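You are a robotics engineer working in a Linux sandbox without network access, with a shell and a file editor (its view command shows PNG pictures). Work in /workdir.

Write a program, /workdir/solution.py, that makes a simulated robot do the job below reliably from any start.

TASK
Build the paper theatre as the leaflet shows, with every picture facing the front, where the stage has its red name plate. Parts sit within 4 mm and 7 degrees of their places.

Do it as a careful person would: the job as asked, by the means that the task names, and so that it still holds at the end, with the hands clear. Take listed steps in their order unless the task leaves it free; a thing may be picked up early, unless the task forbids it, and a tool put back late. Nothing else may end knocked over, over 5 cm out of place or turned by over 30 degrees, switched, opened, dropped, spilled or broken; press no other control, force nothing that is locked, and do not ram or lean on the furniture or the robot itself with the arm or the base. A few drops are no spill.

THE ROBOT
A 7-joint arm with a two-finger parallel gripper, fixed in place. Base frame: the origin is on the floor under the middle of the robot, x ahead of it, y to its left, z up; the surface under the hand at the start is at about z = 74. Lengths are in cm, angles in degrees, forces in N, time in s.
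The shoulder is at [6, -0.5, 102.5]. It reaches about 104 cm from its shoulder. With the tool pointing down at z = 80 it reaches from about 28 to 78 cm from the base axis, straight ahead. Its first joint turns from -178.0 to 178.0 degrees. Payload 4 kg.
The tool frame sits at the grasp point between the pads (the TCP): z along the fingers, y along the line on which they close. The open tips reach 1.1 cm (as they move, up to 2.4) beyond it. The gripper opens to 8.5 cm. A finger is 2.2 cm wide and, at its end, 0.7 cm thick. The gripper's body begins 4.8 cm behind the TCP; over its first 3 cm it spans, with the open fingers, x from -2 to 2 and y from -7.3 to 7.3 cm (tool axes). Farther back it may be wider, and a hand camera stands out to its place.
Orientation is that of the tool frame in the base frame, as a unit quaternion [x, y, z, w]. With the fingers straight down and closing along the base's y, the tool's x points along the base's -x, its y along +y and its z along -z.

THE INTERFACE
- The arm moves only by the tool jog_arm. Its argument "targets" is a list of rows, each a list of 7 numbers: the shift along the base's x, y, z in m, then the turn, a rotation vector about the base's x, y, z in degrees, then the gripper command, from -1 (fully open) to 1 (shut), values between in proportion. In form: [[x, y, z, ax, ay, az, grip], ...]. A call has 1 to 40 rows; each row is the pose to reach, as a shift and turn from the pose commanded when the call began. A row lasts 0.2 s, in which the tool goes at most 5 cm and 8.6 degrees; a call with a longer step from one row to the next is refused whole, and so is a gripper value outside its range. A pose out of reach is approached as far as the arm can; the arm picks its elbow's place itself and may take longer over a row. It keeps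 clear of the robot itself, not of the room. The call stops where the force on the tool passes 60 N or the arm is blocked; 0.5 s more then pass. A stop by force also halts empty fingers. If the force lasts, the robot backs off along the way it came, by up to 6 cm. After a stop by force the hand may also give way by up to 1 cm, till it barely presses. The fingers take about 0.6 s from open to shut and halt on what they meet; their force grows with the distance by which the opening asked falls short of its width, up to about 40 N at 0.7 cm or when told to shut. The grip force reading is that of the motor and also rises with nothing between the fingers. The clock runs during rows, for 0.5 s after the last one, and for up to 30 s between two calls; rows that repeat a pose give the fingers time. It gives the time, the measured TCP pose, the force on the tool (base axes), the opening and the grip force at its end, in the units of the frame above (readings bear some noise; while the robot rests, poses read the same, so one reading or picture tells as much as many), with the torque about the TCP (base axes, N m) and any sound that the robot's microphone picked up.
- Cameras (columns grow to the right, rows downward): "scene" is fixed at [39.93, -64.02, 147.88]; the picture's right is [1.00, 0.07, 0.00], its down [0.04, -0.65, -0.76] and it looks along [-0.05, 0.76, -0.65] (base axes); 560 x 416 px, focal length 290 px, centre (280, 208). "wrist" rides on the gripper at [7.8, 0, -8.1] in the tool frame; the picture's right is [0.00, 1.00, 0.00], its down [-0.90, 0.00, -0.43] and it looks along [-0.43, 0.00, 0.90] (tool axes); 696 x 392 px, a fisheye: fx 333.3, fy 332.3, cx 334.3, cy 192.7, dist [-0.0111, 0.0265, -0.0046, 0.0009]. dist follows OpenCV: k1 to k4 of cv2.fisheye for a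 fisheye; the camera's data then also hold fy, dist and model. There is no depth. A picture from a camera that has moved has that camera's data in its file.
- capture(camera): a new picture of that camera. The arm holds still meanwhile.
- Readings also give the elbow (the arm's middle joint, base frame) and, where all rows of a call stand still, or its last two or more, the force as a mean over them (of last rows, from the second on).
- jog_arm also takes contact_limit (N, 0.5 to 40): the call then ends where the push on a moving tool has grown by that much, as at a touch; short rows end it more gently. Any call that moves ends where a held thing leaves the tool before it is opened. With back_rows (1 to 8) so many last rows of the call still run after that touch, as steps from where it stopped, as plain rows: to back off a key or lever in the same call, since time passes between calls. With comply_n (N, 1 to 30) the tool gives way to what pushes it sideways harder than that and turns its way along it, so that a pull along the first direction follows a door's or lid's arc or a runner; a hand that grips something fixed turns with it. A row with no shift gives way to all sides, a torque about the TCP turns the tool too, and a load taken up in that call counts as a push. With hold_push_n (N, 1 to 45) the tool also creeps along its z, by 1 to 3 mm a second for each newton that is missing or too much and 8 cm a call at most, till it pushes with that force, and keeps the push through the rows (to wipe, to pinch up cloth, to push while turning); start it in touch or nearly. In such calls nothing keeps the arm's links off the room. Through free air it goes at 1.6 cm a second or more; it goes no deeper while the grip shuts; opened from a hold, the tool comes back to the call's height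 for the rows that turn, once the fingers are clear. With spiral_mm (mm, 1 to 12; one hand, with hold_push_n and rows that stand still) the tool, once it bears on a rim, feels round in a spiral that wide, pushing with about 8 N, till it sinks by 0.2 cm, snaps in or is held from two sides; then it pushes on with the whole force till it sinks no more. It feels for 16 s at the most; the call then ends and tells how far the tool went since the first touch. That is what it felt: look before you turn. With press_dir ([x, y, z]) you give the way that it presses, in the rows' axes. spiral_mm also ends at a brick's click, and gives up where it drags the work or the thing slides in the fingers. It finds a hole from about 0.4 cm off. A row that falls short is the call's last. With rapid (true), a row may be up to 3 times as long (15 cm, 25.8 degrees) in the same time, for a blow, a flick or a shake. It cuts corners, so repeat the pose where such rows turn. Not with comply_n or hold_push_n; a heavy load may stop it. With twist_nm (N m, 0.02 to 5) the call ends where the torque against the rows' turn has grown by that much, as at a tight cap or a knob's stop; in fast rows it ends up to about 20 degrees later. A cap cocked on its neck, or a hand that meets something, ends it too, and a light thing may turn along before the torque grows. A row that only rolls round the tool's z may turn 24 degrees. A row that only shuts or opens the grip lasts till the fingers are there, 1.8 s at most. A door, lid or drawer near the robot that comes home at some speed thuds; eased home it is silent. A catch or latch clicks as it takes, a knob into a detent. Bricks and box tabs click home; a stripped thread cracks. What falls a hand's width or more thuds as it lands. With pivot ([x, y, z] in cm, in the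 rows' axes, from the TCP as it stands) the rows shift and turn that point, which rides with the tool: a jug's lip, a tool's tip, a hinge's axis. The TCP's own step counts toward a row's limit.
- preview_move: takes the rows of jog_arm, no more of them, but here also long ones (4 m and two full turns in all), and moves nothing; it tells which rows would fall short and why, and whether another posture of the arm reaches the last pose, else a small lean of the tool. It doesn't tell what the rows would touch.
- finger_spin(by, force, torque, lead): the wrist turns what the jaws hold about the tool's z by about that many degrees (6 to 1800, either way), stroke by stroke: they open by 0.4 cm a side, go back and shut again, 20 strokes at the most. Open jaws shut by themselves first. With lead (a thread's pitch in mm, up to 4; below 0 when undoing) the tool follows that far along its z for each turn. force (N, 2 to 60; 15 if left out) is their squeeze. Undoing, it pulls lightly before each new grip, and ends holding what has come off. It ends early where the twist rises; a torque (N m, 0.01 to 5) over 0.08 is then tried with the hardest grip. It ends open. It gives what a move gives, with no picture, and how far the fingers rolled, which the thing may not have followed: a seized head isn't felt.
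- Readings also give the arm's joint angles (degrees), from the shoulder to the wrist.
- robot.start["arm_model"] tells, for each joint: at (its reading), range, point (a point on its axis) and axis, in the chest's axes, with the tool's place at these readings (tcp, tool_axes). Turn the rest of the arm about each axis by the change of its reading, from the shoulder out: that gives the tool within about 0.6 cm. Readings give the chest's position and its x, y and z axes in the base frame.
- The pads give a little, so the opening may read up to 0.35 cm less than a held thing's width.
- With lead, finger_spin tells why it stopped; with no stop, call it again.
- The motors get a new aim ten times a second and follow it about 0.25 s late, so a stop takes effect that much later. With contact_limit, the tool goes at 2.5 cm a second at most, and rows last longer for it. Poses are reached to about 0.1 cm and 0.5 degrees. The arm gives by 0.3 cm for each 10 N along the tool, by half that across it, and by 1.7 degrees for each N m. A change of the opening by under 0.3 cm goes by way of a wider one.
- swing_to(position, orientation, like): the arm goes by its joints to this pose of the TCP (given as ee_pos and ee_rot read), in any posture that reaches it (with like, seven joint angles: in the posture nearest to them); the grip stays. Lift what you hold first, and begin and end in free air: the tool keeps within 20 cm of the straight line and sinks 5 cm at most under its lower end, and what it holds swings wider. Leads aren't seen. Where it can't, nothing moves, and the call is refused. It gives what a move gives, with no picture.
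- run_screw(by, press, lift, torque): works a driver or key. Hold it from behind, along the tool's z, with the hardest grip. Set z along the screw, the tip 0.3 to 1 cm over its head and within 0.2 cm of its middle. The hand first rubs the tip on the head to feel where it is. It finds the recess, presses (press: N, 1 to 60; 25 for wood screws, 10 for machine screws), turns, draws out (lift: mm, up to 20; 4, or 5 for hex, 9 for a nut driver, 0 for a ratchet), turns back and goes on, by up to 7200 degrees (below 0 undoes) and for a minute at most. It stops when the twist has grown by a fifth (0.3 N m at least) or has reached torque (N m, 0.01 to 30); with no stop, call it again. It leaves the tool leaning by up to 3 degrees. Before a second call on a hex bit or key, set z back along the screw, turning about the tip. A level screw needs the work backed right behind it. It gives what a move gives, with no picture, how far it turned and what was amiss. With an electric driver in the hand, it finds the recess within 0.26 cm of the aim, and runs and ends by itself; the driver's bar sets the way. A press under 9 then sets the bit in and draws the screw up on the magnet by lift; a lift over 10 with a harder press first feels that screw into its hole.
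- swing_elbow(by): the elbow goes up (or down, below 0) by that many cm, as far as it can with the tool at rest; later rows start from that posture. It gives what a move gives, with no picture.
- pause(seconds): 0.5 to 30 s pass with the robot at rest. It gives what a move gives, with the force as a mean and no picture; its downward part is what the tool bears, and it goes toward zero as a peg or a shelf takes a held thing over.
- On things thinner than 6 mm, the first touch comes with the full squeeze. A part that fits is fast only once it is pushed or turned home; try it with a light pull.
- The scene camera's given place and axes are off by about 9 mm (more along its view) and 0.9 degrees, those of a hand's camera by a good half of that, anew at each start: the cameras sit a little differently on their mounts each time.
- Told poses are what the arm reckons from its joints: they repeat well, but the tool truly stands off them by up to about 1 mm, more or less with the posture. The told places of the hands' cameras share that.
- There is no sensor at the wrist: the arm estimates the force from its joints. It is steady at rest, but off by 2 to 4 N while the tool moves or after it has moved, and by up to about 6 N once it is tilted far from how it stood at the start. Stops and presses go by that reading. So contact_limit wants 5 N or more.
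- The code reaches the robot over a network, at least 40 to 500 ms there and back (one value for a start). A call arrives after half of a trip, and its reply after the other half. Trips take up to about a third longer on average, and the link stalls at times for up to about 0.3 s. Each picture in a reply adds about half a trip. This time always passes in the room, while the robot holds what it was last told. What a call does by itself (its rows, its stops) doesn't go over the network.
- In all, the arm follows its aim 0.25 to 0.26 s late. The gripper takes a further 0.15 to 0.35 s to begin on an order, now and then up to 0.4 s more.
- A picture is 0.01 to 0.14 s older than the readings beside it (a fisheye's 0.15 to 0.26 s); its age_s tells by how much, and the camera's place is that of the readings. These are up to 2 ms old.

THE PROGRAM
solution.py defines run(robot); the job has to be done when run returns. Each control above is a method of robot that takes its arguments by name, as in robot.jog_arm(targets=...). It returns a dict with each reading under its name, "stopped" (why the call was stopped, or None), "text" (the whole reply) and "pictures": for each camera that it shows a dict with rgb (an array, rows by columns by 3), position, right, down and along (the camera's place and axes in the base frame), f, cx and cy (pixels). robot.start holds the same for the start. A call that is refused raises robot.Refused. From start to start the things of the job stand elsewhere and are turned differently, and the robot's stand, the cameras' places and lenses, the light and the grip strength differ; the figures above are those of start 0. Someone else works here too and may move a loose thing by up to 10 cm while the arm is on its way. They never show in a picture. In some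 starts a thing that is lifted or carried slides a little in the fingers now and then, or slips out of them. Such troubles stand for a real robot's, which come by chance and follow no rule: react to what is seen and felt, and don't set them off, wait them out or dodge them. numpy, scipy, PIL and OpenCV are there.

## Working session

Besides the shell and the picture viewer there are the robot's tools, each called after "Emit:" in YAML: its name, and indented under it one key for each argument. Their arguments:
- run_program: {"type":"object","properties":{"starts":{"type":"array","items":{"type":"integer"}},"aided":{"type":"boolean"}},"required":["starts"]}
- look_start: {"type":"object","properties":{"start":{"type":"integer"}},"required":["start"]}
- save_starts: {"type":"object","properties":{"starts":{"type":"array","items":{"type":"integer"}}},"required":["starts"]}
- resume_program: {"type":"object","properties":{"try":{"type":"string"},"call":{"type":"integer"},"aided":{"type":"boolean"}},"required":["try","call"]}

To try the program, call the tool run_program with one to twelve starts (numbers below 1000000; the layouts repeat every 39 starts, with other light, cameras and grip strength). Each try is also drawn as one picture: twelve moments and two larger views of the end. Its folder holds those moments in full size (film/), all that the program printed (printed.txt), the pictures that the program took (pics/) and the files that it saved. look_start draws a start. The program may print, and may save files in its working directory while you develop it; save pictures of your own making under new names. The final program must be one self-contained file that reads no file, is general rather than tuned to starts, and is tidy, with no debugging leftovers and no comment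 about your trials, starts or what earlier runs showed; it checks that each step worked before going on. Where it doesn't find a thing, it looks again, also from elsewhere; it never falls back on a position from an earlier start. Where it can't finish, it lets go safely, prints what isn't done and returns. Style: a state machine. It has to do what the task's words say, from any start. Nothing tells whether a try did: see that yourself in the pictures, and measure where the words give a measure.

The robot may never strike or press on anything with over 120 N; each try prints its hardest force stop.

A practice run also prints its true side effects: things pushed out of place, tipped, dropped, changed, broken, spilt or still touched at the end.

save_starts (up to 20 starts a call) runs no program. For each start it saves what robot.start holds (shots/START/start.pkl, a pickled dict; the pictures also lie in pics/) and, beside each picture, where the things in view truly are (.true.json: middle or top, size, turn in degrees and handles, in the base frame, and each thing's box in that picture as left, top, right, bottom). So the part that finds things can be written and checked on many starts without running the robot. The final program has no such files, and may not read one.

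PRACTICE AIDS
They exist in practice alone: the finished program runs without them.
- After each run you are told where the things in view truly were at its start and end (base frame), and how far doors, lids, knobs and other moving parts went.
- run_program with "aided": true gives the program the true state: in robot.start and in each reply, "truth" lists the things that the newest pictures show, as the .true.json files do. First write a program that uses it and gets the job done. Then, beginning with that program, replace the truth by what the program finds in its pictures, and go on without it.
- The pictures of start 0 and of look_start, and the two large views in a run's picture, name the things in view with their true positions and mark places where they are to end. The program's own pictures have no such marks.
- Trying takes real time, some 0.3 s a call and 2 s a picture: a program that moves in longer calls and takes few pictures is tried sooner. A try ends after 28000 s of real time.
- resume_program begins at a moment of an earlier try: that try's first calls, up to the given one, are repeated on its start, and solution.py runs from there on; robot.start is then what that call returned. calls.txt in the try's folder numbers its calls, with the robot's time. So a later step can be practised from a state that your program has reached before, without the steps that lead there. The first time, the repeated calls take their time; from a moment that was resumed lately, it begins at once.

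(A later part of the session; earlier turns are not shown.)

```bash
cd /workdir && wc -l src/* && cat build.sh && cat src/a_core.py src/b_kit.py
```

```text
   56 src/a_core.py
  319 src/b_kit.py
  277 src/c_vision.py
   91 src/d_arm.py
  131 src/e_find.py
  874 total
#!/bin/bash
# usage: build.sh [extra files]  -> solution.py
cd /workdir && cat src/[a-y]_*.py "$@" > solution.py && python3 -m py_compile solution.py
import cv2
import numpy as np
from scipy.ndimage import gaussian_filter1d, maximum_filter1d, uniform_filter1d
from scipy.spatial.transform import Rotation

# ------------------------------------------------------------------ poses
# A pose is a 4 x 4 matrix.  Lengths are in cm, angles in degrees.


def pose(shift=(0, 0, 0), turn=(0, 0, 0)):
    """The pose with this shift and this rotation vector."""
    T = np.eye(4)
    T[:3, :3] = Rotation.from_rotvec(np.asarray(turn, float), degrees=True).as_matrix()
    T[:3, 3] = shift
    return T


def flat(x, y, z, yaw):
    return pose((x, y, z), (0, 0, yaw))


def inv(T):
    out = np.eye(4)
    out[:3, :3] = T[:3, :3].T
    out[:3, 3] = -T[:3, :3].T @ T[:3, 3]
    return out


def at(T, points):
    return np.asarray(points, float) @ T[:3, :3].T + T[:3, 3]


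def turn_of(T):
    return Rotation.from_matrix(T[:3, :3]).as_rotvec(degrees=True)


def yaw_of(T):
    return float(np.degrees(np.arctan2(T[1, 0], T[0, 0])))


def wrap(angle):
    return (angle + 180) % 360 - 180


def unit(v):
    v = np.asarray(v, float)
    return v / (np.linalg.norm(v, axis=-1, keepdims=True) + 1e-12)


def bilinear(image, uv):
    """The image's values at these pixel places, for any shape of uv."""
    spots = np.asarray(uv, np.float32).reshape(-1, 2)
    count = len(spots)
    spots = np.pad(spots, ((0, -count % 512 + 512), (0, 0))).reshape(-1, 512, 2)
    values = cv2.remap(image, spots, None, cv2.INTER_LINEAR, borderMode=cv2.BORDER_REPLICATE)
    return values.reshape(-1, *image.shape[2:])[:count].reshape(np.shape(uv)[:-1] + image.shape[2:])


# ------------------------------------------------------------------ shapes


class Prism:
    """An outline in the x-z plane, drawn out along y and set at `place` in its owner's frame."""

    CELL = 0.05
    RIM = 2.0

    def __init__(self, outline, thickness, place=None):
        outline = np.array(outline, float)
        ahead = np.roll(outline, -1, 0)
        if np.sum(outline[:, 0] * ahead[:, 1] - ahead[:, 0] * outline[:, 1]) < 0:
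            outline = outline[::-1]
        self.outline = outline
        self.place = np.eye(4) if place is None else place
        self.low = np.insert(outline.min(0), 1, -thickness / 2)
        self.high = np.insert(outline.max(0), 1, thickness / 2)
        self.field = None if len(outline) == 4 else self._field()

    def _cells(self, xz):
        return (xz - self.low[::2] + self.RIM) / self.CELL

    def _field(self):
        columns, rows = np.ceil(self._cells(self.high[::2] + self.RIM)).astype(int) + 1
        mask = np.zeros((rows, columns), np.uint8)
        cv2.fillPoly(mask, [np.round(self._cells(self.outline) * 16).astype(np.int32)], 1, shift=4)
        outside, inside = (cv2.distanceTransform(m, cv2.DIST_L2, 5) for m in (1 - mask, mask))
        return (outside - inside) * self.CELL

    def distance(self, points):
        """Signed distance of points, given in the prism's own frame."""
        gaps = np.maximum(self.low - points, points - self.high)
        if self.field is not None:
            beyond = np.linalg.norm(np.maximum(gaps[..., ::2], 0), axis=-1)
            inplane = bilinear(self.field, self._cells(points[..., ::2]))
            gaps = np.stack([np.where(beyond > 0, np.maximum(inplane, beyond), inplane), gaps[..., 1]], -1)
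        return np.linalg.norm(np.maximum(gaps, 0), axis=-1) + np.minimum(gaps.max(-1), 0)

    def blocks(self, eye, points, margin):
        """Which of the sight lines from the eye to the points pass through the prism."""
        span = points - eye
        span = np.where(np.abs(span) < 1e-9, 1e-9, span)
        a, b = (self.low - margin - eye) / span, (self.high + margin - eye) / span
        enter = np.maximum(np.minimum(a, b).max(1), 0)
        leave = np.minimum(np.maximum(a, b).min(1), 1 - (0.3 + 2 * margin) / np.linalg.norm(span, axis=1))
        hit = enter < leave
        if self.field is not None and hit.any():
            steps = enter[hit, None] + (leave - enter)[hit, None] * np.linspace(0, 1, 7)
            probes = eye + steps[..., None] * span[hit, None]
            hit[hit] = (bilinear(self.field, self._cells(probes[..., ::2])) < margin).any(1)
        return hit

    def edges(self, step, faces_only=False):
        """Sample points of the edges, as rows for `line`."""
        rows = []
        corners = np.insert(self.outline, 1, 0, axis=1)
        sides = np.roll(corners, -1, 0) - corners
        normals = unit(np.cross((0, -1, 0), -sides))
        for i, (corner, side, normal) in enumerate(zip(corners, sides, normals)):
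            for y in (self.low[1], self.high[1]):
                start, face = corner + (0, y, 0), (0, np.sign(y), 0)
                rows.append(line(start, start + side, step, face, face if faces_only else normal))
            if not faces_only and np.cross(sides[i - 1], side)[1] < 0:
                rows.append(line(corner + (0, self.low[1], 0), corner + (0, self.high[1], 0), step,
                                 normal, normals[i - 1]))
        return shifted(self.place, np.concatenate(rows))


def box(x, y, z):
    """A block that spans these three ranges."""
    outline = [(x[0], z[0]), (x[1], z[0]), (x[1], z[1]), (x[0], z[1])]
    return Prism(outline, abs(y[1] - y[0]), pose((0, (y[0] + y[1]) / 2, 0)))


def line(start, end, step, face=(0, 0, 1), other_face=(0, 0, 1), groove=False):
    """Samples of an edge.  Each holds its place, its direction, the normals of the two faces
    that meet there, and whether it is a dark groove rather than a step in colour."""
    start, end = np.array(start, float), np.array(end, float)
    count = int(round(np.linalg.norm(end - start) / step))
    rows = np.zeros((count, 5, 3))
    rows[:, 0] = start + (end - start) * (np.arange(count)[:, None] + 0.5) / max(count, 1)
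    rows[:, 1], rows[:, 2], rows[:, 3], rows[:, 4] = unit(end - start), face, other_face, groove
    return rows


def shifted(T, edges):
    out = edges.copy()
    out[:, :4] = edges[:, :4] @ T[:3, :3].T
    out[:, 0] += T[:3, 3]
    return out


class Thing:
    """A rigid thing.  It stands in the room, or rides on a carrier (a board, the stage, the hand)."""

    def __init__(self, name, solids, edges):
        self.name, self.solids, self.edges = name, solids, edges
        self.carrier = None
        self.local = None

    @property
    def pose(self):
        if self.local is None or self.carrier is None:
            return self.local
        base = self.carrier.pose
        return None if base is None else base @ self.local

    def put(self, T, carrier=None):
        self.carrier = carrier
        self.local = T if carrier is None else inv(carrier.pose) @ T

    def placed_solids(self):
        return [(solid, self.pose @ solid.place) for solid in self.solids]


# ------------------------------------------------------------------ the kit
# Stage, boards and cards share their axes: x to the right as seen from the front, y to the
# back, z up.  A card's origin is the middle of its tab's lower edge.  A beam's origin is its
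# middle, and its x runs from the end with the crest's slot to the far end.

TABLE_Z = 74.0
STAGE_SIZE = (20.8, 16.8, 2.6)
BOARD_SIZE = (24.0, 26.0, 0.8)
CARD_THICKNESS = 0.2
TAB = 1.4
WING_TOP = 12.4
BEAM_SIZE = (14.2, 1.2, 2.2)
BEAM_NOTCHES = (-5.7, 0.1, 2.9, 5.7)
BEAM_SLOT = -4.3
NOTCH_DEPTH = 1.0
SLOT_DEPTH = 0.85
CREST_TAB = 0.6
BEAM_X, BEAM_Y = 8.2, 1.3
LEAFLET_SIZE = (42.0, 30.6)
LEAFLET_SLOPE = 60.0
LEAFLET_PICTURES = [(-15.2, 22.2, 4.4), (-5.1, 21.8, 4.2), (5.1, 21.8, 4.4), (15.4, 22.2, 2.8), (-15.2, 13.3, 2.8),
                    (-5.1, 13.4, 3.0), (5.1, 13.3, 3.2), (15.3, 13.0, 2.8), (-15.2, 4.7, 2.9), (-2.6, 4.8, 3.6),
                    (12.7, 5.0, 4.3)]


def mirrored(half):
    return half + [(-x, z) for x, z in half[::-1] if x]


def tab_side(half_width):
    return [(half_width - 0.25, 0), (half_width, 0.25), (half_width, TAB)]


def tabbed(body, half_width):
    """The outline of a body, given from its right shoulder round to its left one, with its tab."""
    return tab_side(half_width) + body + [(-x, z) for x, z in tab_side(half_width)[::-1]]


def flipped(outline):
    return [(-x, z) for x, z in outline]


def top_with_beam_seats(half_width):
    return [(half_width, 12.8), (9.15, 12.8), (8.9, WING_TOP), (7.5, WING_TOP), (7.25, 12.8)]


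FOUNTAIN = tabbed(mirrored([(2.03, TAB), (2.03, 2.5), (1.9, 2.65), (1.88, 3.9), (1.7, 4.9), (1.35, 5.8),
                            (0.95, 6.45), (0.5, 6.78), (0, 6.88)]), 1.2)
ARMCHAIR = tabbed(mirrored([(1.72, TAB), (1.8, 2.25), (1.72, 2.65), (1.95, 3.15), (2.05, 4.05), (1.9, 4.5),
                            (1.52, 4.7), (1.48, 5.35), (1.2, 5.95), (0.65, 6.3), (0, 6.4)]), 1.2)
URN = tabbed(mirrored([(1.7, TAB), (1.7, 1.88), (0.6, 1.88), (0.5, 2.1), (1.1, 2.65), (1.35, 3.9), (1.7, 4.45),
                       (1.8, 5.05), (1.6, 5.65), (1.1, 6.1), (0.5, 6.3), (0, 6.35)]), 1.2)
DANCER = tabbed([(1.7, TAB), (1.7, 1.88), (0.3, 1.88), (0.3, 2.4), (1.25, 3.1), (1.2, 3.5), (0.95, 3.8)]
                + mirrored([(1.6, 4.05), (1.8, 4.45), (1.55, 4.85), (0.55, 5.15), (0.6, 5.9), (1.15, 6.65),
                            (0.6, 7.65), (0.3, 7.8)])
                + [(-0.45, 3.7), (-0.45, 1.88), (-1.7, 1.88), (-1.7, TAB)], 1.2)
LAMPS = [(x + 0.92 * np.cos(a), 2.83 + 0.92 * np.sin(a))
         for x in (5.4, 2.7, 0, -2.7, -5.4) for a in np.linspace(0.05, np.pi - 0.05, 6)]
FOOTLIGHTS = tabbed([(6.6, TAB), (6.6, 2.88)] + LAMPS + [(-6.6, 2.88), (-6.6, TAB)], 4.5)
BACKDROP = tabbed(mirrored([(9.5, TAB)] + top_with_beam_seats(9.5)), 6.0)
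TREE = tabbed([(1.6, TAB), (2.05, 2.0), (2.2, 2.7), (1.95, 3.4), (1.4, 3.85), (0.7, 3.98), (-0.2, 3.6), (-0.2, 5.8),
               (0.4, 6.1), (0.7, 6.7), (0.65, 7.25), (1.5, 7.7), (1.85, 8.5), (1.8, 9.25), (2.6, 9.75),
               (2.95, 10.7), (2.7, 11.65), (2.1, 12.2), (1.4, WING_TOP), (-2.22, WING_TOP), (-2.22, TAB)], 1.6)
COLUMN = tabbed([(1.62, TAB), (1.62, 2.8), (1.02, 2.8), (1.02, 10.2), (1.82, 11.2), (1.82, WING_TOP),
                 (-2.2, WING_TOP), (-2.2, TAB)], 1.6)
ARCH = mirrored([(3.0, 10.65), (5.5, 9.35), (6.8, 7.1), (6.8, TAB), (7.1, TAB), (7.1, 0.25), (7.35, 0), (9.05, 0),
                 (9.3, 0.25), (9.3, TAB), (9.8, TAB)] + top_with_beam_seats(9.8))
CREST = mirrored([(7.25, 0), (7.58, CREST_TAB), (9.4, CREST_TAB), (9.4, 2.1), (2.2, 3.8), (1.25, 4.8)])

# In the leaflet's order: name, outline, board, place on the board, length of its holder,
# place on the stage, and the middle and length of each of its slots there.
FIGURES, SCENERY = "figure board", "scenery board"
CARD_TABLE = [
    ("fountain", FOUNTAIN, FIGURES, (-1.0, -8.5), 3.6, (0.0, 4.2), [(0, 2.4)]),
    ("armchair", ARMCHAIR, FIGURES, (-7.4, -8.5), 3.6, (-2.6, 1.4), [(0, 2.4)]),
    ("flower urn", URN, FIGURES, (-1.0, -2.5), 3.6, (2.6, 1.4), [(0, 2.4)]),
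    ("dancer", DANCER, FIGURES, (-7.4, -2.5), 3.6, (0.0, -1.6), [(0, 2.4)]),
    ("footlights", FOOTLIGHTS, FIGURES, (-4.2, 3.5), 10.2, (0.0, -7.2), [(0, 9.0)]),
    ("backdrop", BACKDROP, SCENERY, (0.0, 10.2), 13.2, (0.0, 7.0), [(0, 12.0)]),
    ("left tree", TREE, SCENERY, (-5.5, -3.4), 4.4, (-7.2, 4.2), [(0, 3.2)]),
    ("right tree", flipped(TREE), SCENERY, (5.5, -3.4), 4.4, (7.2, 4.2), [(0, 3.2)]),
    ("left column", COLUMN, SCENERY, (-5.5, -10.2), 4.4, (-7.2, 1.4), [(0, 3.2)]),
    ("right column", flipped(COLUMN), SCENERY, (5.5, -10.2), 4.4, (7.2, 1.4), [(0, 3.2)]),
    ("arch", ARCH, SCENERY, (0.0, 3.4), 19.8, (0.0, -4.4), [(-8.2, 2.2), (8.2, 2.2)]),
    ("crest", CREST, FIGURES, (0.0, 10.0), 12.0, (0.0, BEAM_Y + BEAM_SLOT), []),
]
BEAM_Z = STAGE_SIZE[2] - TAB + WING_TOP - NOTCH_DEPTH + BEAM_SIZE[2] / 2


def slab(size):
    return box((-size[0] / 2, size[0] / 2), (-size[1] / 2, size[1] / 2), (0, size[2]))


def make_card(name, outline, board, rack, holder, seat, slots):
    solid = Prism(outline, CARD_THICKNESS)
    edges = solid.edges(0.45, faces_only=True)
    card = Thing(name, [solid], edges[edges[:, 0, 2] > TAB + 0.05])
    card.board = board
    card.rack = pose((*rack, BOARD_SIZE[2]))
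    card.holder = box((rack[0] - holder / 2, rack[0] + holder / 2), (rack[1] - 0.81, rack[1] + 0.81),
                      (BOARD_SIZE[2], BOARD_SIZE[2] + 1.1))
    foot = STAGE_SIZE[2] - TAB if slots else BEAM_Z + BEAM_SIZE[2] / 2 - SLOT_DEPTH - CREST_TAB
    card.seat = pose((*seat, foot))
    floor = STAGE_SIZE[2] - 0.12
    card.grooves = [line((seat[0] + x - length / 2 + 0.2, seat[1], floor),
                         (seat[0] + x + length / 2 - 0.2, seat[1], floor), 0.4, groove=True) for x, length in slots]
    return card


def make_beam(name):
    end, side, top = np.array(BEAM_SIZE) / 2
    block = box((-end, end), (-side, side), (-top, top))
    edges = block.edges(0.1)
    beam = Thing(name, [block], edges[(np.abs(edges[:, 1, 0]) < 0.5) | (np.arange(len(edges)) % 4 == 0)])
    cuts = [(x, -1, NOTCH_DEPTH) for x in BEAM_NOTCHES] + [(BEAM_SLOT, 1, SLOT_DEPTH)]
    grooves = [line((x, y * side, z * (top - 0.3)), (x, y * side, z * (top - depth + 0.1)), 0.1, (0, y, 0), (0, y, 0), True)
               for x, z, depth in cuts for y in (-1, 1)]
    grooves += [line((x, 0.2 - side, z * (top - 0.1)), (x, side - 0.2, z * (top - 0.1)), 0.1, (0, 0, z), (0, 0, z), True)
                for x, z, depth in cuts]
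    beam.grooves, beam.slot = np.concatenate(grooves), grooves[-1]
    return beam


def make_leaflet():
    """The leaflet's origin is the middle of its lower edge, on the table."""
    width, height = LEAFLET_SIZE
    sheet = Prism([(-width / 2, 0), (width / 2, 0), (width / 2, height), (-width / 2, height)], 0.3,
                  pose(turn=(LEAFLET_SLOPE - 90, 0, 0)))
    return Thing("leaflet", [sheet], sheet.edges(0.8, faces_only=True))


class World:
    """What the robot believes about the things of the job."""

    def __init__(self):
        self.cards = [make_card(*row) for row in CARD_TABLE]
        self.card = {card.name: card for card in self.cards}
        self.crest = self.card["crest"]
        self.stage = Thing("stage", [slab(STAGE_SIZE)], slab(STAGE_SIZE).edges(0.4))
        self.boards = {}
        for name in (FIGURES, SCENERY):
            own = [card for card in self.cards if card.board == name]
            solids = [slab(BOARD_SIZE)] + [card.holder for card in own]
            board = self.boards[name] = Thing(name, solids, np.concatenate([s.edges(0.6) for s in solids]))
            for card in own:
                card.board = card.carrier = board
                card.local = card.rack
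        self.beams = [make_beam("first beam"), make_beam("second beam")]
        self.leaflet = make_leaflet()
        self.things = [self.stage, *self.boards.values(), *self.cards, *self.beams, self.leaflet]

    def solids(self, but=()):
        return [pair for thing in self.things if thing.pose is not None and thing not in but
                for pair in thing.placed_solids()]

    def riders(self, thing):
        return [other for other in self.things if other.carrier is thing]

    def hiders(self, thing):
        """A function that gives all solids as they would stand with this thing at a pose."""
        riders = self.riders(thing)
        others = self.solids(but=[thing, *riders])
        own = [(solid, solid.place) for solid in thing.solids]
        own += [(solid, rider.local @ solid.place) for rider in riders for solid in rider.solids]
        return lambda T: others + [(solid, T @ place) for solid, place in own]

    def edges(self, thing):
        """The edges that show where a thing is, in its own frame."""
        rows = [thing.edges]
        if thing is self.stage:
            rows += [groove for card in self.cards if card.carrier is not thing for groove in card.grooves]
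        elif thing in self.boards.values():
            rows += [shifted(card.local, card.edges) for card in self.riders(thing) if card in self.cards]
        return np.concatenate(rows)


# ------------------------------------------------------------------ the hand

FULL_OPENING = 8.53


def tip_reach(opening):
    """How far the finger tips stand beyond the TCP."""
    return 2.4 - 1.3 * (opening / FULL_OPENING) ** 2.2


def hand_blocks(opening, with_wrist=True):
    """The hand as blocks in the tool frame: ranges of x, y and z."""
    half, tip = opening / 2, tip_reach(opening)
    blocks = [((-2.0, 2.0), (-4.0, 4.0), (-9.0, -4.8))]
    for side in (-1, 1):
        for x, y, z in (((-1.1, 1.1), (half, half + 0.7), (tip - 1.2, tip)),
                        ((-1.1, 1.1), (half, half + 1.4), (tip - 4.4, tip - 0.9)),
                        ((-1.5, 1.5), (half, half + 2.8), (tip - 5.8, tip - 4.2)),
                        ((-1.8, 1.8), (half * 0.6, half * 0.5 + 4.8), (tip - 7.2, tip - 5.6)),
                        ((-2.0, 2.0), (3.0, half * 0.25 + 6.2), (-10.0, tip - 7.0))):
            blocks.append((x, sorted((side * y[0], side * y[1])), z))
    if with_wrist:
        blocks += [((-4.2, 4.2), (-4.2, 4.2), (-32.0, -8.0)), ((3.0, 10.0), (-2.0, 2.0), (-12.0, -7.0)),
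                   ((3.0, 8.8), (-4.8, 4.8), (-18.0, -13.0)), ((-6.2, -3.0), (-2.0, 2.0), (-13.0, -8.0))]
    return blocks
```

```bash
cd /workdir && cat src/c_vision.py src/d_arm.py
```

```text
# ------------------------------------------------------------------ seeing


def told_mount():
    """The wrist camera's nominal pose in the tool frame."""
    T = pose((7.78, 0, -8.1))
    T[:3, :3] = np.array([(0, 1, 0), (-0.90269, 0, -0.4303), (-0.4303, 0, 0.90269)]).T
    return T


def told_tool_axes(picture):
    """The tool's axes as the camera's data give them, which is finer than the readings do."""
    axes = np.array([picture["right"], picture["down"], picture["along"]], float).T
    return Rotation.from_matrix(axes @ told_mount()[:3, :3].T).as_matrix()


class View:
    """A picture of the wrist camera.  `mount` is shared by all views and gets calibrated."""

    def __init__(self, picture, tool, opening, mount):
        self.lens, self.tool, self.opening, self.mount = picture, tool, opening, mount
        rgb = picture["rgb"].astype(np.float32)
        self.rgb = rgb * (200 / max(np.percentile(rgb.max(2), 85), 30))
        pixels = self.rgb[::4, ::4].reshape(-1, 3)
        palest = pixels.min(1)
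        self.white = pixels[palest >= np.percentile(palest, 92)].mean(0)
        self.hand = [(block, tool @ block.place) for block in
                     (box(*ranges) for ranges in hand_blocks(opening, with_wrist=False))]

    @property
    def camera(self):
        return self.tool @ self.mount

    def project(self, points, camera=None):
        p = at(inv(self.camera if camera is None else camera), points)
        radius = np.hypot(p[..., 0], p[..., 1]) + 1e-9
        angle = np.minimum(np.arctan2(radius, p[..., 2]), 1.5)
        bent = angle * np.polyval([*np.asarray(self.lens["dist"])[::-1], 1], angle ** 2) / radius
        return np.stack([self.lens["f"] * bent * p[..., 0] + self.lens["cx"],
                         self.lens["fy"] * bent * p[..., 1] + self.lens["cy"]], -1)

    def shows(self, points, solids=(), margin=0.08):
        """Which of these points are in the picture and hidden by neither the hand nor the solids.
        With None for the solids, the hand hides nothing either."""
        uv = self.project(points)
        rows, columns = self.rgb.shape[:2]
        seen = (uv > 4).all(1) & (uv < (columns - 5, rows - 5)).all(1)
        seen &= np.hypot(uv[:, 0] - self.lens["cx"], uv[:, 1] - self.lens["cy"]) < 1.04 * self.lens["f"]
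        eye = self.camera[:3, 3]
        for group, gap in ((self.hand, 0.25), (solids, margin)) if solids is not None else ():
            for solid, T in group:
                if seen.any():
                    back = inv(T)
                    seen[seen] = ~solid.blocks(at(back, eye), at(back, points[seen]), gap)
        return seen

    def colours(self, points):
        return bilinear(self.rgb, self.project(points))


class Trace:
    """The model edges that one view shows, and how strong an edge the picture has beside each."""

    STEP = 0.5

    def __init__(self, view, edges, T, solids, reach):
        placed = shifted(T, edges)
        sight = unit(view.camera[:3, 3] - placed[:, 0])
        facing = np.maximum((sight * placed[:, 2]).sum(1), (sight * placed[:, 3]).sum(1)) > 0.12
        keep = facing & (np.abs((sight * placed[:, 1]).sum(1)) < 0.96)
        keep[keep] = view.shows(placed[keep, 0], solids)
        self.view, self.edges, placed = view, edges[keep], placed[keep]
        self.uv = view.project(placed[:, 0])
        along = unit(view.project(placed[:, 0] + 0.01 * placed[:, 1]) - self.uv)
        self.normal = along[:, ::-1] * (-1, 1)
        pad = 8
        offsets = np.arange(-round(reach / self.STEP) - pad, round(reach / self.STEP) + pad + 1) * self.STEP
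        spots = self.uv[:, None] + offsets[:, None] * self.normal[:, None]
        profile = sum(bilinear(view.rgb, spots + k * along[:, None]) for k in (-1.5, -0.5, 0.5, 1.5)) / 4
        steps = np.linalg.norm(gaussian_filter1d(profile, 1.4, axis=1, order=1), axis=2)
        grooves = 3 * np.maximum(gaussian_filter1d(profile.mean(2), 3.0, axis=1, order=2), 0)
        self.strength = np.where(self.edges[:, 4, :1] > 0, grooves, steps)[:, pad:-pad]
        self.offsets = offsets[pad:-pad]

    def peaks(self):
        """For each sample: how far off the picture's edge lies (pixels), and how clear it is (0 to 1)."""
        s = self.strength
        crest = (s[:, 1:-1] >= s[:, :-2]) & (s[:, 1:-1] > s[:, 2:])
        nearness = np.exp(-0.5 * (self.offsets[1:-1] / self.offsets[-1]) ** 2 * 2)
        best = (np.sqrt(s[:, 1:-1]) * crest * nearness).argmax(1)
        row = np.arange(len(s))
        a, b, c = s[row, best], s[row, best + 1], s[row, best + 2]
        offset = self.offsets[best + 1] + np.clip(0.5 * (a - c) / np.minimum(a - 2 * b + c, -1e-6), -1, 1) * self.STEP
        return offset, crest[row, best] * b ** 2 / (b ** 2 + 3.0 ** 2)

    def slide(self, T, camera=None):
        """How far each sample moves across its edge if the thing stood at T (pixels)."""
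        return ((self.view.project(at(T, self.edges[:, 0]), camera) - self.uv) * self.normal).sum(1)


def nudged(T, change):
    return T @ pose(change[:3], change[3:])


def robust_step(jacobian, offset, clarity, spread, drift, scale):
    """The change that best explains the offsets, and its covariance.  `spread` is what is
    expected of each unknown beforehand (0 keeps it fixed) and `drift` how far it has gone."""
    free = spread > 0
    J, prior = jacobian[:, free], 1 / spread[free] ** 2
    change = np.zeros(J.shape[1])
    for width in scale * np.array([2, 1.5, 1, 1, 1]):
        weight = clarity / (1 + ((offset - J @ change) / width) ** 2) ** 2
        information = J.T @ (J * weight[:, None]) + np.diag(prior)
        change = np.linalg.solve(information, J.T @ (weight * offset) - prior * drift[free])
    full, doubt = np.zeros(len(spread)), np.zeros(len(spread))
    full[free], doubt[free] = change, np.sqrt(np.diag(np.linalg.inv(information)))
    return full, doubt


class Fit:
    """A pose found in pictures: `match` is the share of the edges in view that agree with it."""

    def __init__(self, T, match=0.0, count=0, doubt=None):
        self.pose, self.match, self.count = T, match, count
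        self.doubt = np.full(6, np.inf) if doubt is None else doubt


FLAT = (1.0, 1.0, 0, 0, 0, 3.0)


def level_spread(T, rise=0.0, tilt=0.0):
    """Like FLAT, for a thing that lies on any of its faces and may be a little raised or tilted."""
    up = np.abs(T[2, :3]) > 0.75
    return np.concatenate([np.where(up, rise, 1.0), np.where(up, 3.0, tilt)])


def seek(edges, T, views, solids, shift, turn):
    """The pose, within this shift and turn on the table, at which most edges meet the picture's."""
    about = lambda x, y, yaw: pose(T[:3, 3] + (x, y, 0)) @ pose(turn=(0, 0, yaw)) @ pose(-T[:3, 3]) @ T
    pixel = min(np.linalg.norm(view.camera[:3, 3] - T[:3, 3]) for view in views) / views[0].lens["f"]
    size = np.linalg.norm(edges[:, 0], axis=1).max()
    cell = max(1.5 * pixel, shift / 10)
    grid = np.stack(np.meshgrid(*(np.linspace(-span, span, 2 * int(np.ceil(span / step)) + 1) for span, step in
                                  ((shift, cell), (shift, cell), (turn, np.degrees(1.4 * cell / size))))), -1)
    grid = grid.reshape(-1, 3).astype(np.float32)
    total = np.zeros(len(grid), np.float32)
    for view in views:
        trace = Trace(view, edges[::1 + len(edges) // 900], T, solids, 1.3 * (shift + size * np.radians(turn)) / pixel)
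        if not len(trace.uv):
            continue
        score = trace.strength / (trace.strength + 5.0)
        score = maximum_filter1d(score - uniform_filter1d(score, 21, axis=1), int(2 * cell / pixel) | 1, axis=1)
        slopes = np.array([trace.slide(about(*step)) / 0.05 for step in 0.05 * np.eye(3)], np.float32)
        index = np.clip(grid @ slopes / Trace.STEP + score.shape[1] / 2, 0, score.shape[1] - 1).astype(np.int32)
        total += score[np.arange(len(score)), index].sum(1)
    return about(*grid[total.argmax()])


def fit(edges, T, views, solids, spread=FLAT, reaches=(5, 3, 2)):
    """Brings the model's edges onto the pictures', starting from the pose T.
    `solids` is a function that gives what may hide them while the thing stands at a pose."""
    spread, drift, doubt = np.array(spread, float), np.zeros(6), None
    for reach in reaches:
        traces = [Trace(view, edges, T, solids(T), reach) for view in views]
        traces = [trace for trace in traces if len(trace.uv)]
        if sum(len(trace.uv) for trace in traces) < 8:
            return Fit(T)
        offset, clarity = np.concatenate([trace.peaks() for trace in traces], 1)
        jacobian = np.array([np.concatenate([trace.slide(nudged(T, step)) for trace in traces]) / 0.02
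                             for step in 0.02 * np.eye(6)]).T
        change, doubt = robust_step(jacobian, offset, clarity, spread, drift, reach / 2.2)
        T, drift = nudged(T, change), drift + change
    agree = clarity * (np.abs(offset - jacobian @ change) < 1.0)
    return Fit(T, agree.mean(), len(agree), doubt)


FINGER_GAP = line((1.1, 0, -0.6), (1.1, 0, 2.0), 0.05, (1, 0, 0), (1, 0, 0), groove=True)


def calibrate(mount, edges, T, views, solids):
    """Adjusts the camera's mount, in place, till all views agree on the thing's pose and on where
    the shut fingers meet.  Each view may be a little off its told pose.  Gives the thing's pose."""
    alone = [max((fit(edges, seek(edges, pose((0, 0, z)) @ T, [view], [], 2.0, 3.0), [view], solids,
                      (1, 1, 1, 0.5, 0.5, 2), (7, 5, 3, 2)) for z in (-1.4, 0, 1.4)), key=lambda own: own.match)
             for view in views]
    traces = [Trace(view, edges, own.pose, solids(own.pose), 2) for view, own in zip(views, alone) if own.match > 0.45]
    if len(traces) < 5:
        return Fit(T)
    views = [trace.view for trace in traces]
    spread = np.array([*FLAT, 1.0, 1.0, 1.0, 0.6, 0.6, 0.6] + [0.06] * 6 * len(views))
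    drift, steps = np.zeros(len(spread)), 0.02 * np.eye(6)
    for scale in (20, 8, 3, 1.5, 1, 0.9, 0.9):
        offset, clarity, jacobian = [], [], []
        for i, view in enumerate(views):
            own = Trace(view, edges, T, solids(T), 2.5) if scale <= 1 else traces[i]
            gap = [Trace(view, FINGER_GAP, view.tool, None, 4)] if scale <= 1 and view.opening < 0.1 else []
            for trace, place in zip([own] + gap, (T, view.tool)):
                now, (found, clear) = trace.slide(place), trace.peaks()
                rows = np.zeros((len(now), len(spread)))
                rows[:, 6:12] = np.array([trace.slide(place, nudged(view.camera, step)) - now for step in steps]).T / 0.02
                if trace is own:
                    rows[:, :6] = np.array([trace.slide(nudged(T, step)) - now for step in steps]).T / 0.02
                    rows[:, 12 + 6 * i:18 + 6 * i] = rows[:, 6:12]
                offset, clarity, jacobian = offset + [found - now], clarity + [clear], jacobian + [rows]
        offset, clarity, jacobian = map(np.concatenate, (offset, clarity, jacobian))
        change, doubt = robust_step(jacobian, offset, clarity, spread, drift, scale)
        T, drift = nudged(T, change[:6]), drift + change
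        mount[:] = nudged(mount, change[6:12])
        for view, slip in zip(views, change[12:].reshape(-1, 6)):
            view.tool = nudged(view.camera, slip) @ inv(mount)
    agree = clarity * (np.abs(offset - jacobian @ change) < 1.0)
    return Fit(T, agree.mean(), len(agree), doubt[:6])


def woodiness(colours):
    """High on the yellow wood of stage and boards, low on the table.  Colours are relative to white."""
    yellow = np.log(colours[..., :2].mean(-1) / colours[..., 2])
    return np.clip((yellow - 0.06) / 0.3, 0, 1) * np.clip(colours[..., 0] / 0.25 - 0.6, 0, 1)


def beam_look(colours):
    """High on narrow things that are darker than what lies round them, the more so if reddish."""
    red, green, blue = np.moveaxis(np.log(colours), -1, 0)
    around = cv2.morphologyEx(green, cv2.MORPH_CLOSE, cv2.getStructuringElement(cv2.MORPH_ELLIPSE, (13, 13)))
    return np.clip((around - green) / 0.6, 0, 1) * np.clip(0.35 + (red - green - 0.4 * (green - blue)) / 0.15, 0.2, 1)


class Plan:
    """A feature of the views' colours, laid flat on a level plane, for coarse searches."""

    SCALE = 2.5
    LOW, HIGH = np.array([-15.0, -75.0]), np.array([110.0, 95.0])

    def __init__(self, views, z, feature, solids=()):
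        x, y = np.meshgrid(*(np.arange(low, high, 1 / self.SCALE) for low, high in zip(self.LOW, self.HIGH)))
        points = np.stack([x, y, np.full(x.shape, z)], -1)
        total, weights = np.zeros(x.shape, np.float32), np.zeros(x.shape, np.float32)
        for view in views:
            colours = bilinear(cv2.GaussianBlur(view.rgb, (0, 0), 0.8), view.project(points)) / view.white + 0.02
            coarse = points[::2, ::2]
            seen = view.shows(coarse.reshape(-1, 3), solids).reshape(coarse.shape[:2])
            weight = seen * unit(view.camera[:3, 3] - coarse)[..., 2] ** 6
            weight = cv2.resize(weight.astype(np.float32), x.shape[::-1], interpolation=cv2.INTER_NEAREST)
            total += weight * feature(colours)
            weights += weight
        self.seen = (weights > 0.02).astype(np.float32)
        self.value = self.seen * total / (weights + 1e-9)

    def rectangles(self, size, band, count):
        """Places (score, x, y, yaw) where the feature steps down across all of a rectangle's outline."""
        reach = int((np.hypot(*size) / 2 + band) * self.SCALE) + 1
        x, y = np.meshgrid(*[np.arange(-reach, reach + 1) / self.SCALE] * 2)

        def mean(image, kernel):
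            return cv2.filter2D(image, -1, kernel / kernel.sum(), borderType=cv2.BORDER_CONSTANT)

        best, best_yaw = np.zeros_like(self.value), np.zeros_like(self.value)
        for yaw in np.arange(0, 180, 4.0):
            c, s = np.cos(np.radians(yaw)), np.sin(np.radians(yaw))
            gap = np.maximum(np.abs(c * x + s * y) - size[0] / 2, np.abs(c * y - s * x) - size[1] / 2)
            inner, outer = (np.clip((band / 2 - np.abs(gap + side * band / 2)) * self.SCALE + 0.5, 0, 1)
                            .astype(np.float32) for side in (1, -1))
            share = [np.maximum(mean(self.seen, kernel), 1e-3) for kernel in (inner, outer)]
            score = mean(self.value, inner) / share[0] - mean(self.value, outer) / share[1]
            score *= np.clip(share[0] * 2 - 0.8, 0, 1) * np.clip(share[1] * 3 - 0.6, 0, 1)
            best_yaw[score > best] = yaw
            best = np.maximum(best, score)
        found = []
        while len(found) < count and best.max() > 0.05:
            row, column = np.unravel_index(best.argmax(), best.shape)
            found.append((best[row, column], *(self.LOW + np.array([column, row]) / self.SCALE), best_yaw[row, column]))
            centre, radius = (int(column), int(row)), int(min(4.0, size[1] + 0.3) * self.SCALE)
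            stretch = radius if size[1] > 4 else int(size[0] / 3 * self.SCALE)
            cv2.ellipse(best, centre, (stretch, radius), float(best_yaw[row, column]), 0, 360, 0, -1)
        return found


# ------------------------------------------------------------------ the arm

DOWN = pose(turn=(0, 180, 0))
SHOULDER = np.array([5.96, -0.54, 102.48])
WRIST_BACK = 30.95
UPPER_ARM, FOREARM = 42.07, 31.44


def tool_pose(place, yaw, lean=(0, 0)):
    """The tool pointing down, turned by yaw, with its tip then swung toward the level vector `lean`."""
    return pose(place, (lean[1], -lean[0], 0)) @ pose(turn=(0, 0, yaw)) @ DOWN


def lean_and_yaw(T):
    level = T[:2, 2]
    lean = unit(level) * np.degrees(np.arctan2(np.linalg.norm(level), -T[2, 2]))
    return lean, yaw_of(pose(turn=(-lean[1], lean[0], 0)) @ T @ DOWN)


def wrist_of(T):
    """The wrist's place as seen from the shoulder."""
    return T[:3, 3] - WRIST_BACK * T[:3, 2] - SHOULDER


def bearing(T):
    x, y, _ = wrist_of(T)
    return float(np.degrees(np.arctan2(y, x)))


class Arm:
    """Moves the tool between poses and keeps the last readings."""

    def __init__(self, robot):
        self.robot, self.reading = robot, robot.start
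        self.aim = self.pose
        self.grip = -1.0
        self.mount = told_mount()
        self.heard = ""

    @property
    def pose(self):
        T = pose(self.reading["ee_pos"])
        T[:3, :3] = Rotation.from_quat(self.reading["ee_rot"]).as_matrix()
        return T

    @property
    def width(self):
        return self.reading["width"]

    def look(self):
        picture = self.robot.capture(camera="wrist")["pictures"]["wrist"]
        tool = self.pose
        tool[:3, :3] = told_tool_axes(picture)
        return View(picture, tool, self.width, self.mount)

    def path(self, goals, step, turn_step):
        """Poses on the way through the goals, rolling the way round that the last joint allows."""
        poses, here, roll = [], self.aim, self.reading["joint angles"][6]
        for goal in goals:
            (lean, yaw), (new_lean, new_yaw) = lean_and_yaw(here), lean_and_yaw(goal)
            swing = wrap(bearing(goal) - bearing(here))
            turn = wrap(new_yaw - yaw)
            if abs(turn) > 25:
                turn = wrap(roll + turn - swing) - roll + swing
            roll += turn - swing
            count = int(np.ceil(max(np.linalg.norm(goal[:3, 3] - here[:3, 3]) / step, 1e-3,
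                                    np.hypot(turn, np.linalg.norm(new_lean - lean)) / turn_step)))
            poses += [tool_pose(here[:3, 3] + share * (goal[:3, 3] - here[:3, 3]), yaw + share * turn,
                                lean + share * (new_lean - lean)) for share in np.arange(1, count + 1) / count]
            here = goal
        return poses

    def rows(self, poses):
        return [[*map(float, (T[:3, 3] - self.aim[:3, 3]) / 100), *map(float, turn_of(T @ inv(self.aim))), self.grip]
                for T in poses]

    def move(self, *goals, opening=None, step=4.5, turn_step=8.0, **options):
        """Goes through the goals and tells whether the tool got to the last one."""
        if opening is not None:
            self.grip = float(np.clip(1 - 2 * opening / FULL_OPENING, -1, 1))
        poses = self.path(goals or [self.aim], step, turn_step)
        while poses:
            part, poses = poses[:38], poses[38:]
            self.reading = self.robot.jog_arm(targets=self.rows(part), **options)
            self.aim = part[-1]
            if self.reading["stopped"] or "out of reach" in self.reading["text"]:
                self.aim = self.pose
                return False
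        return True
```

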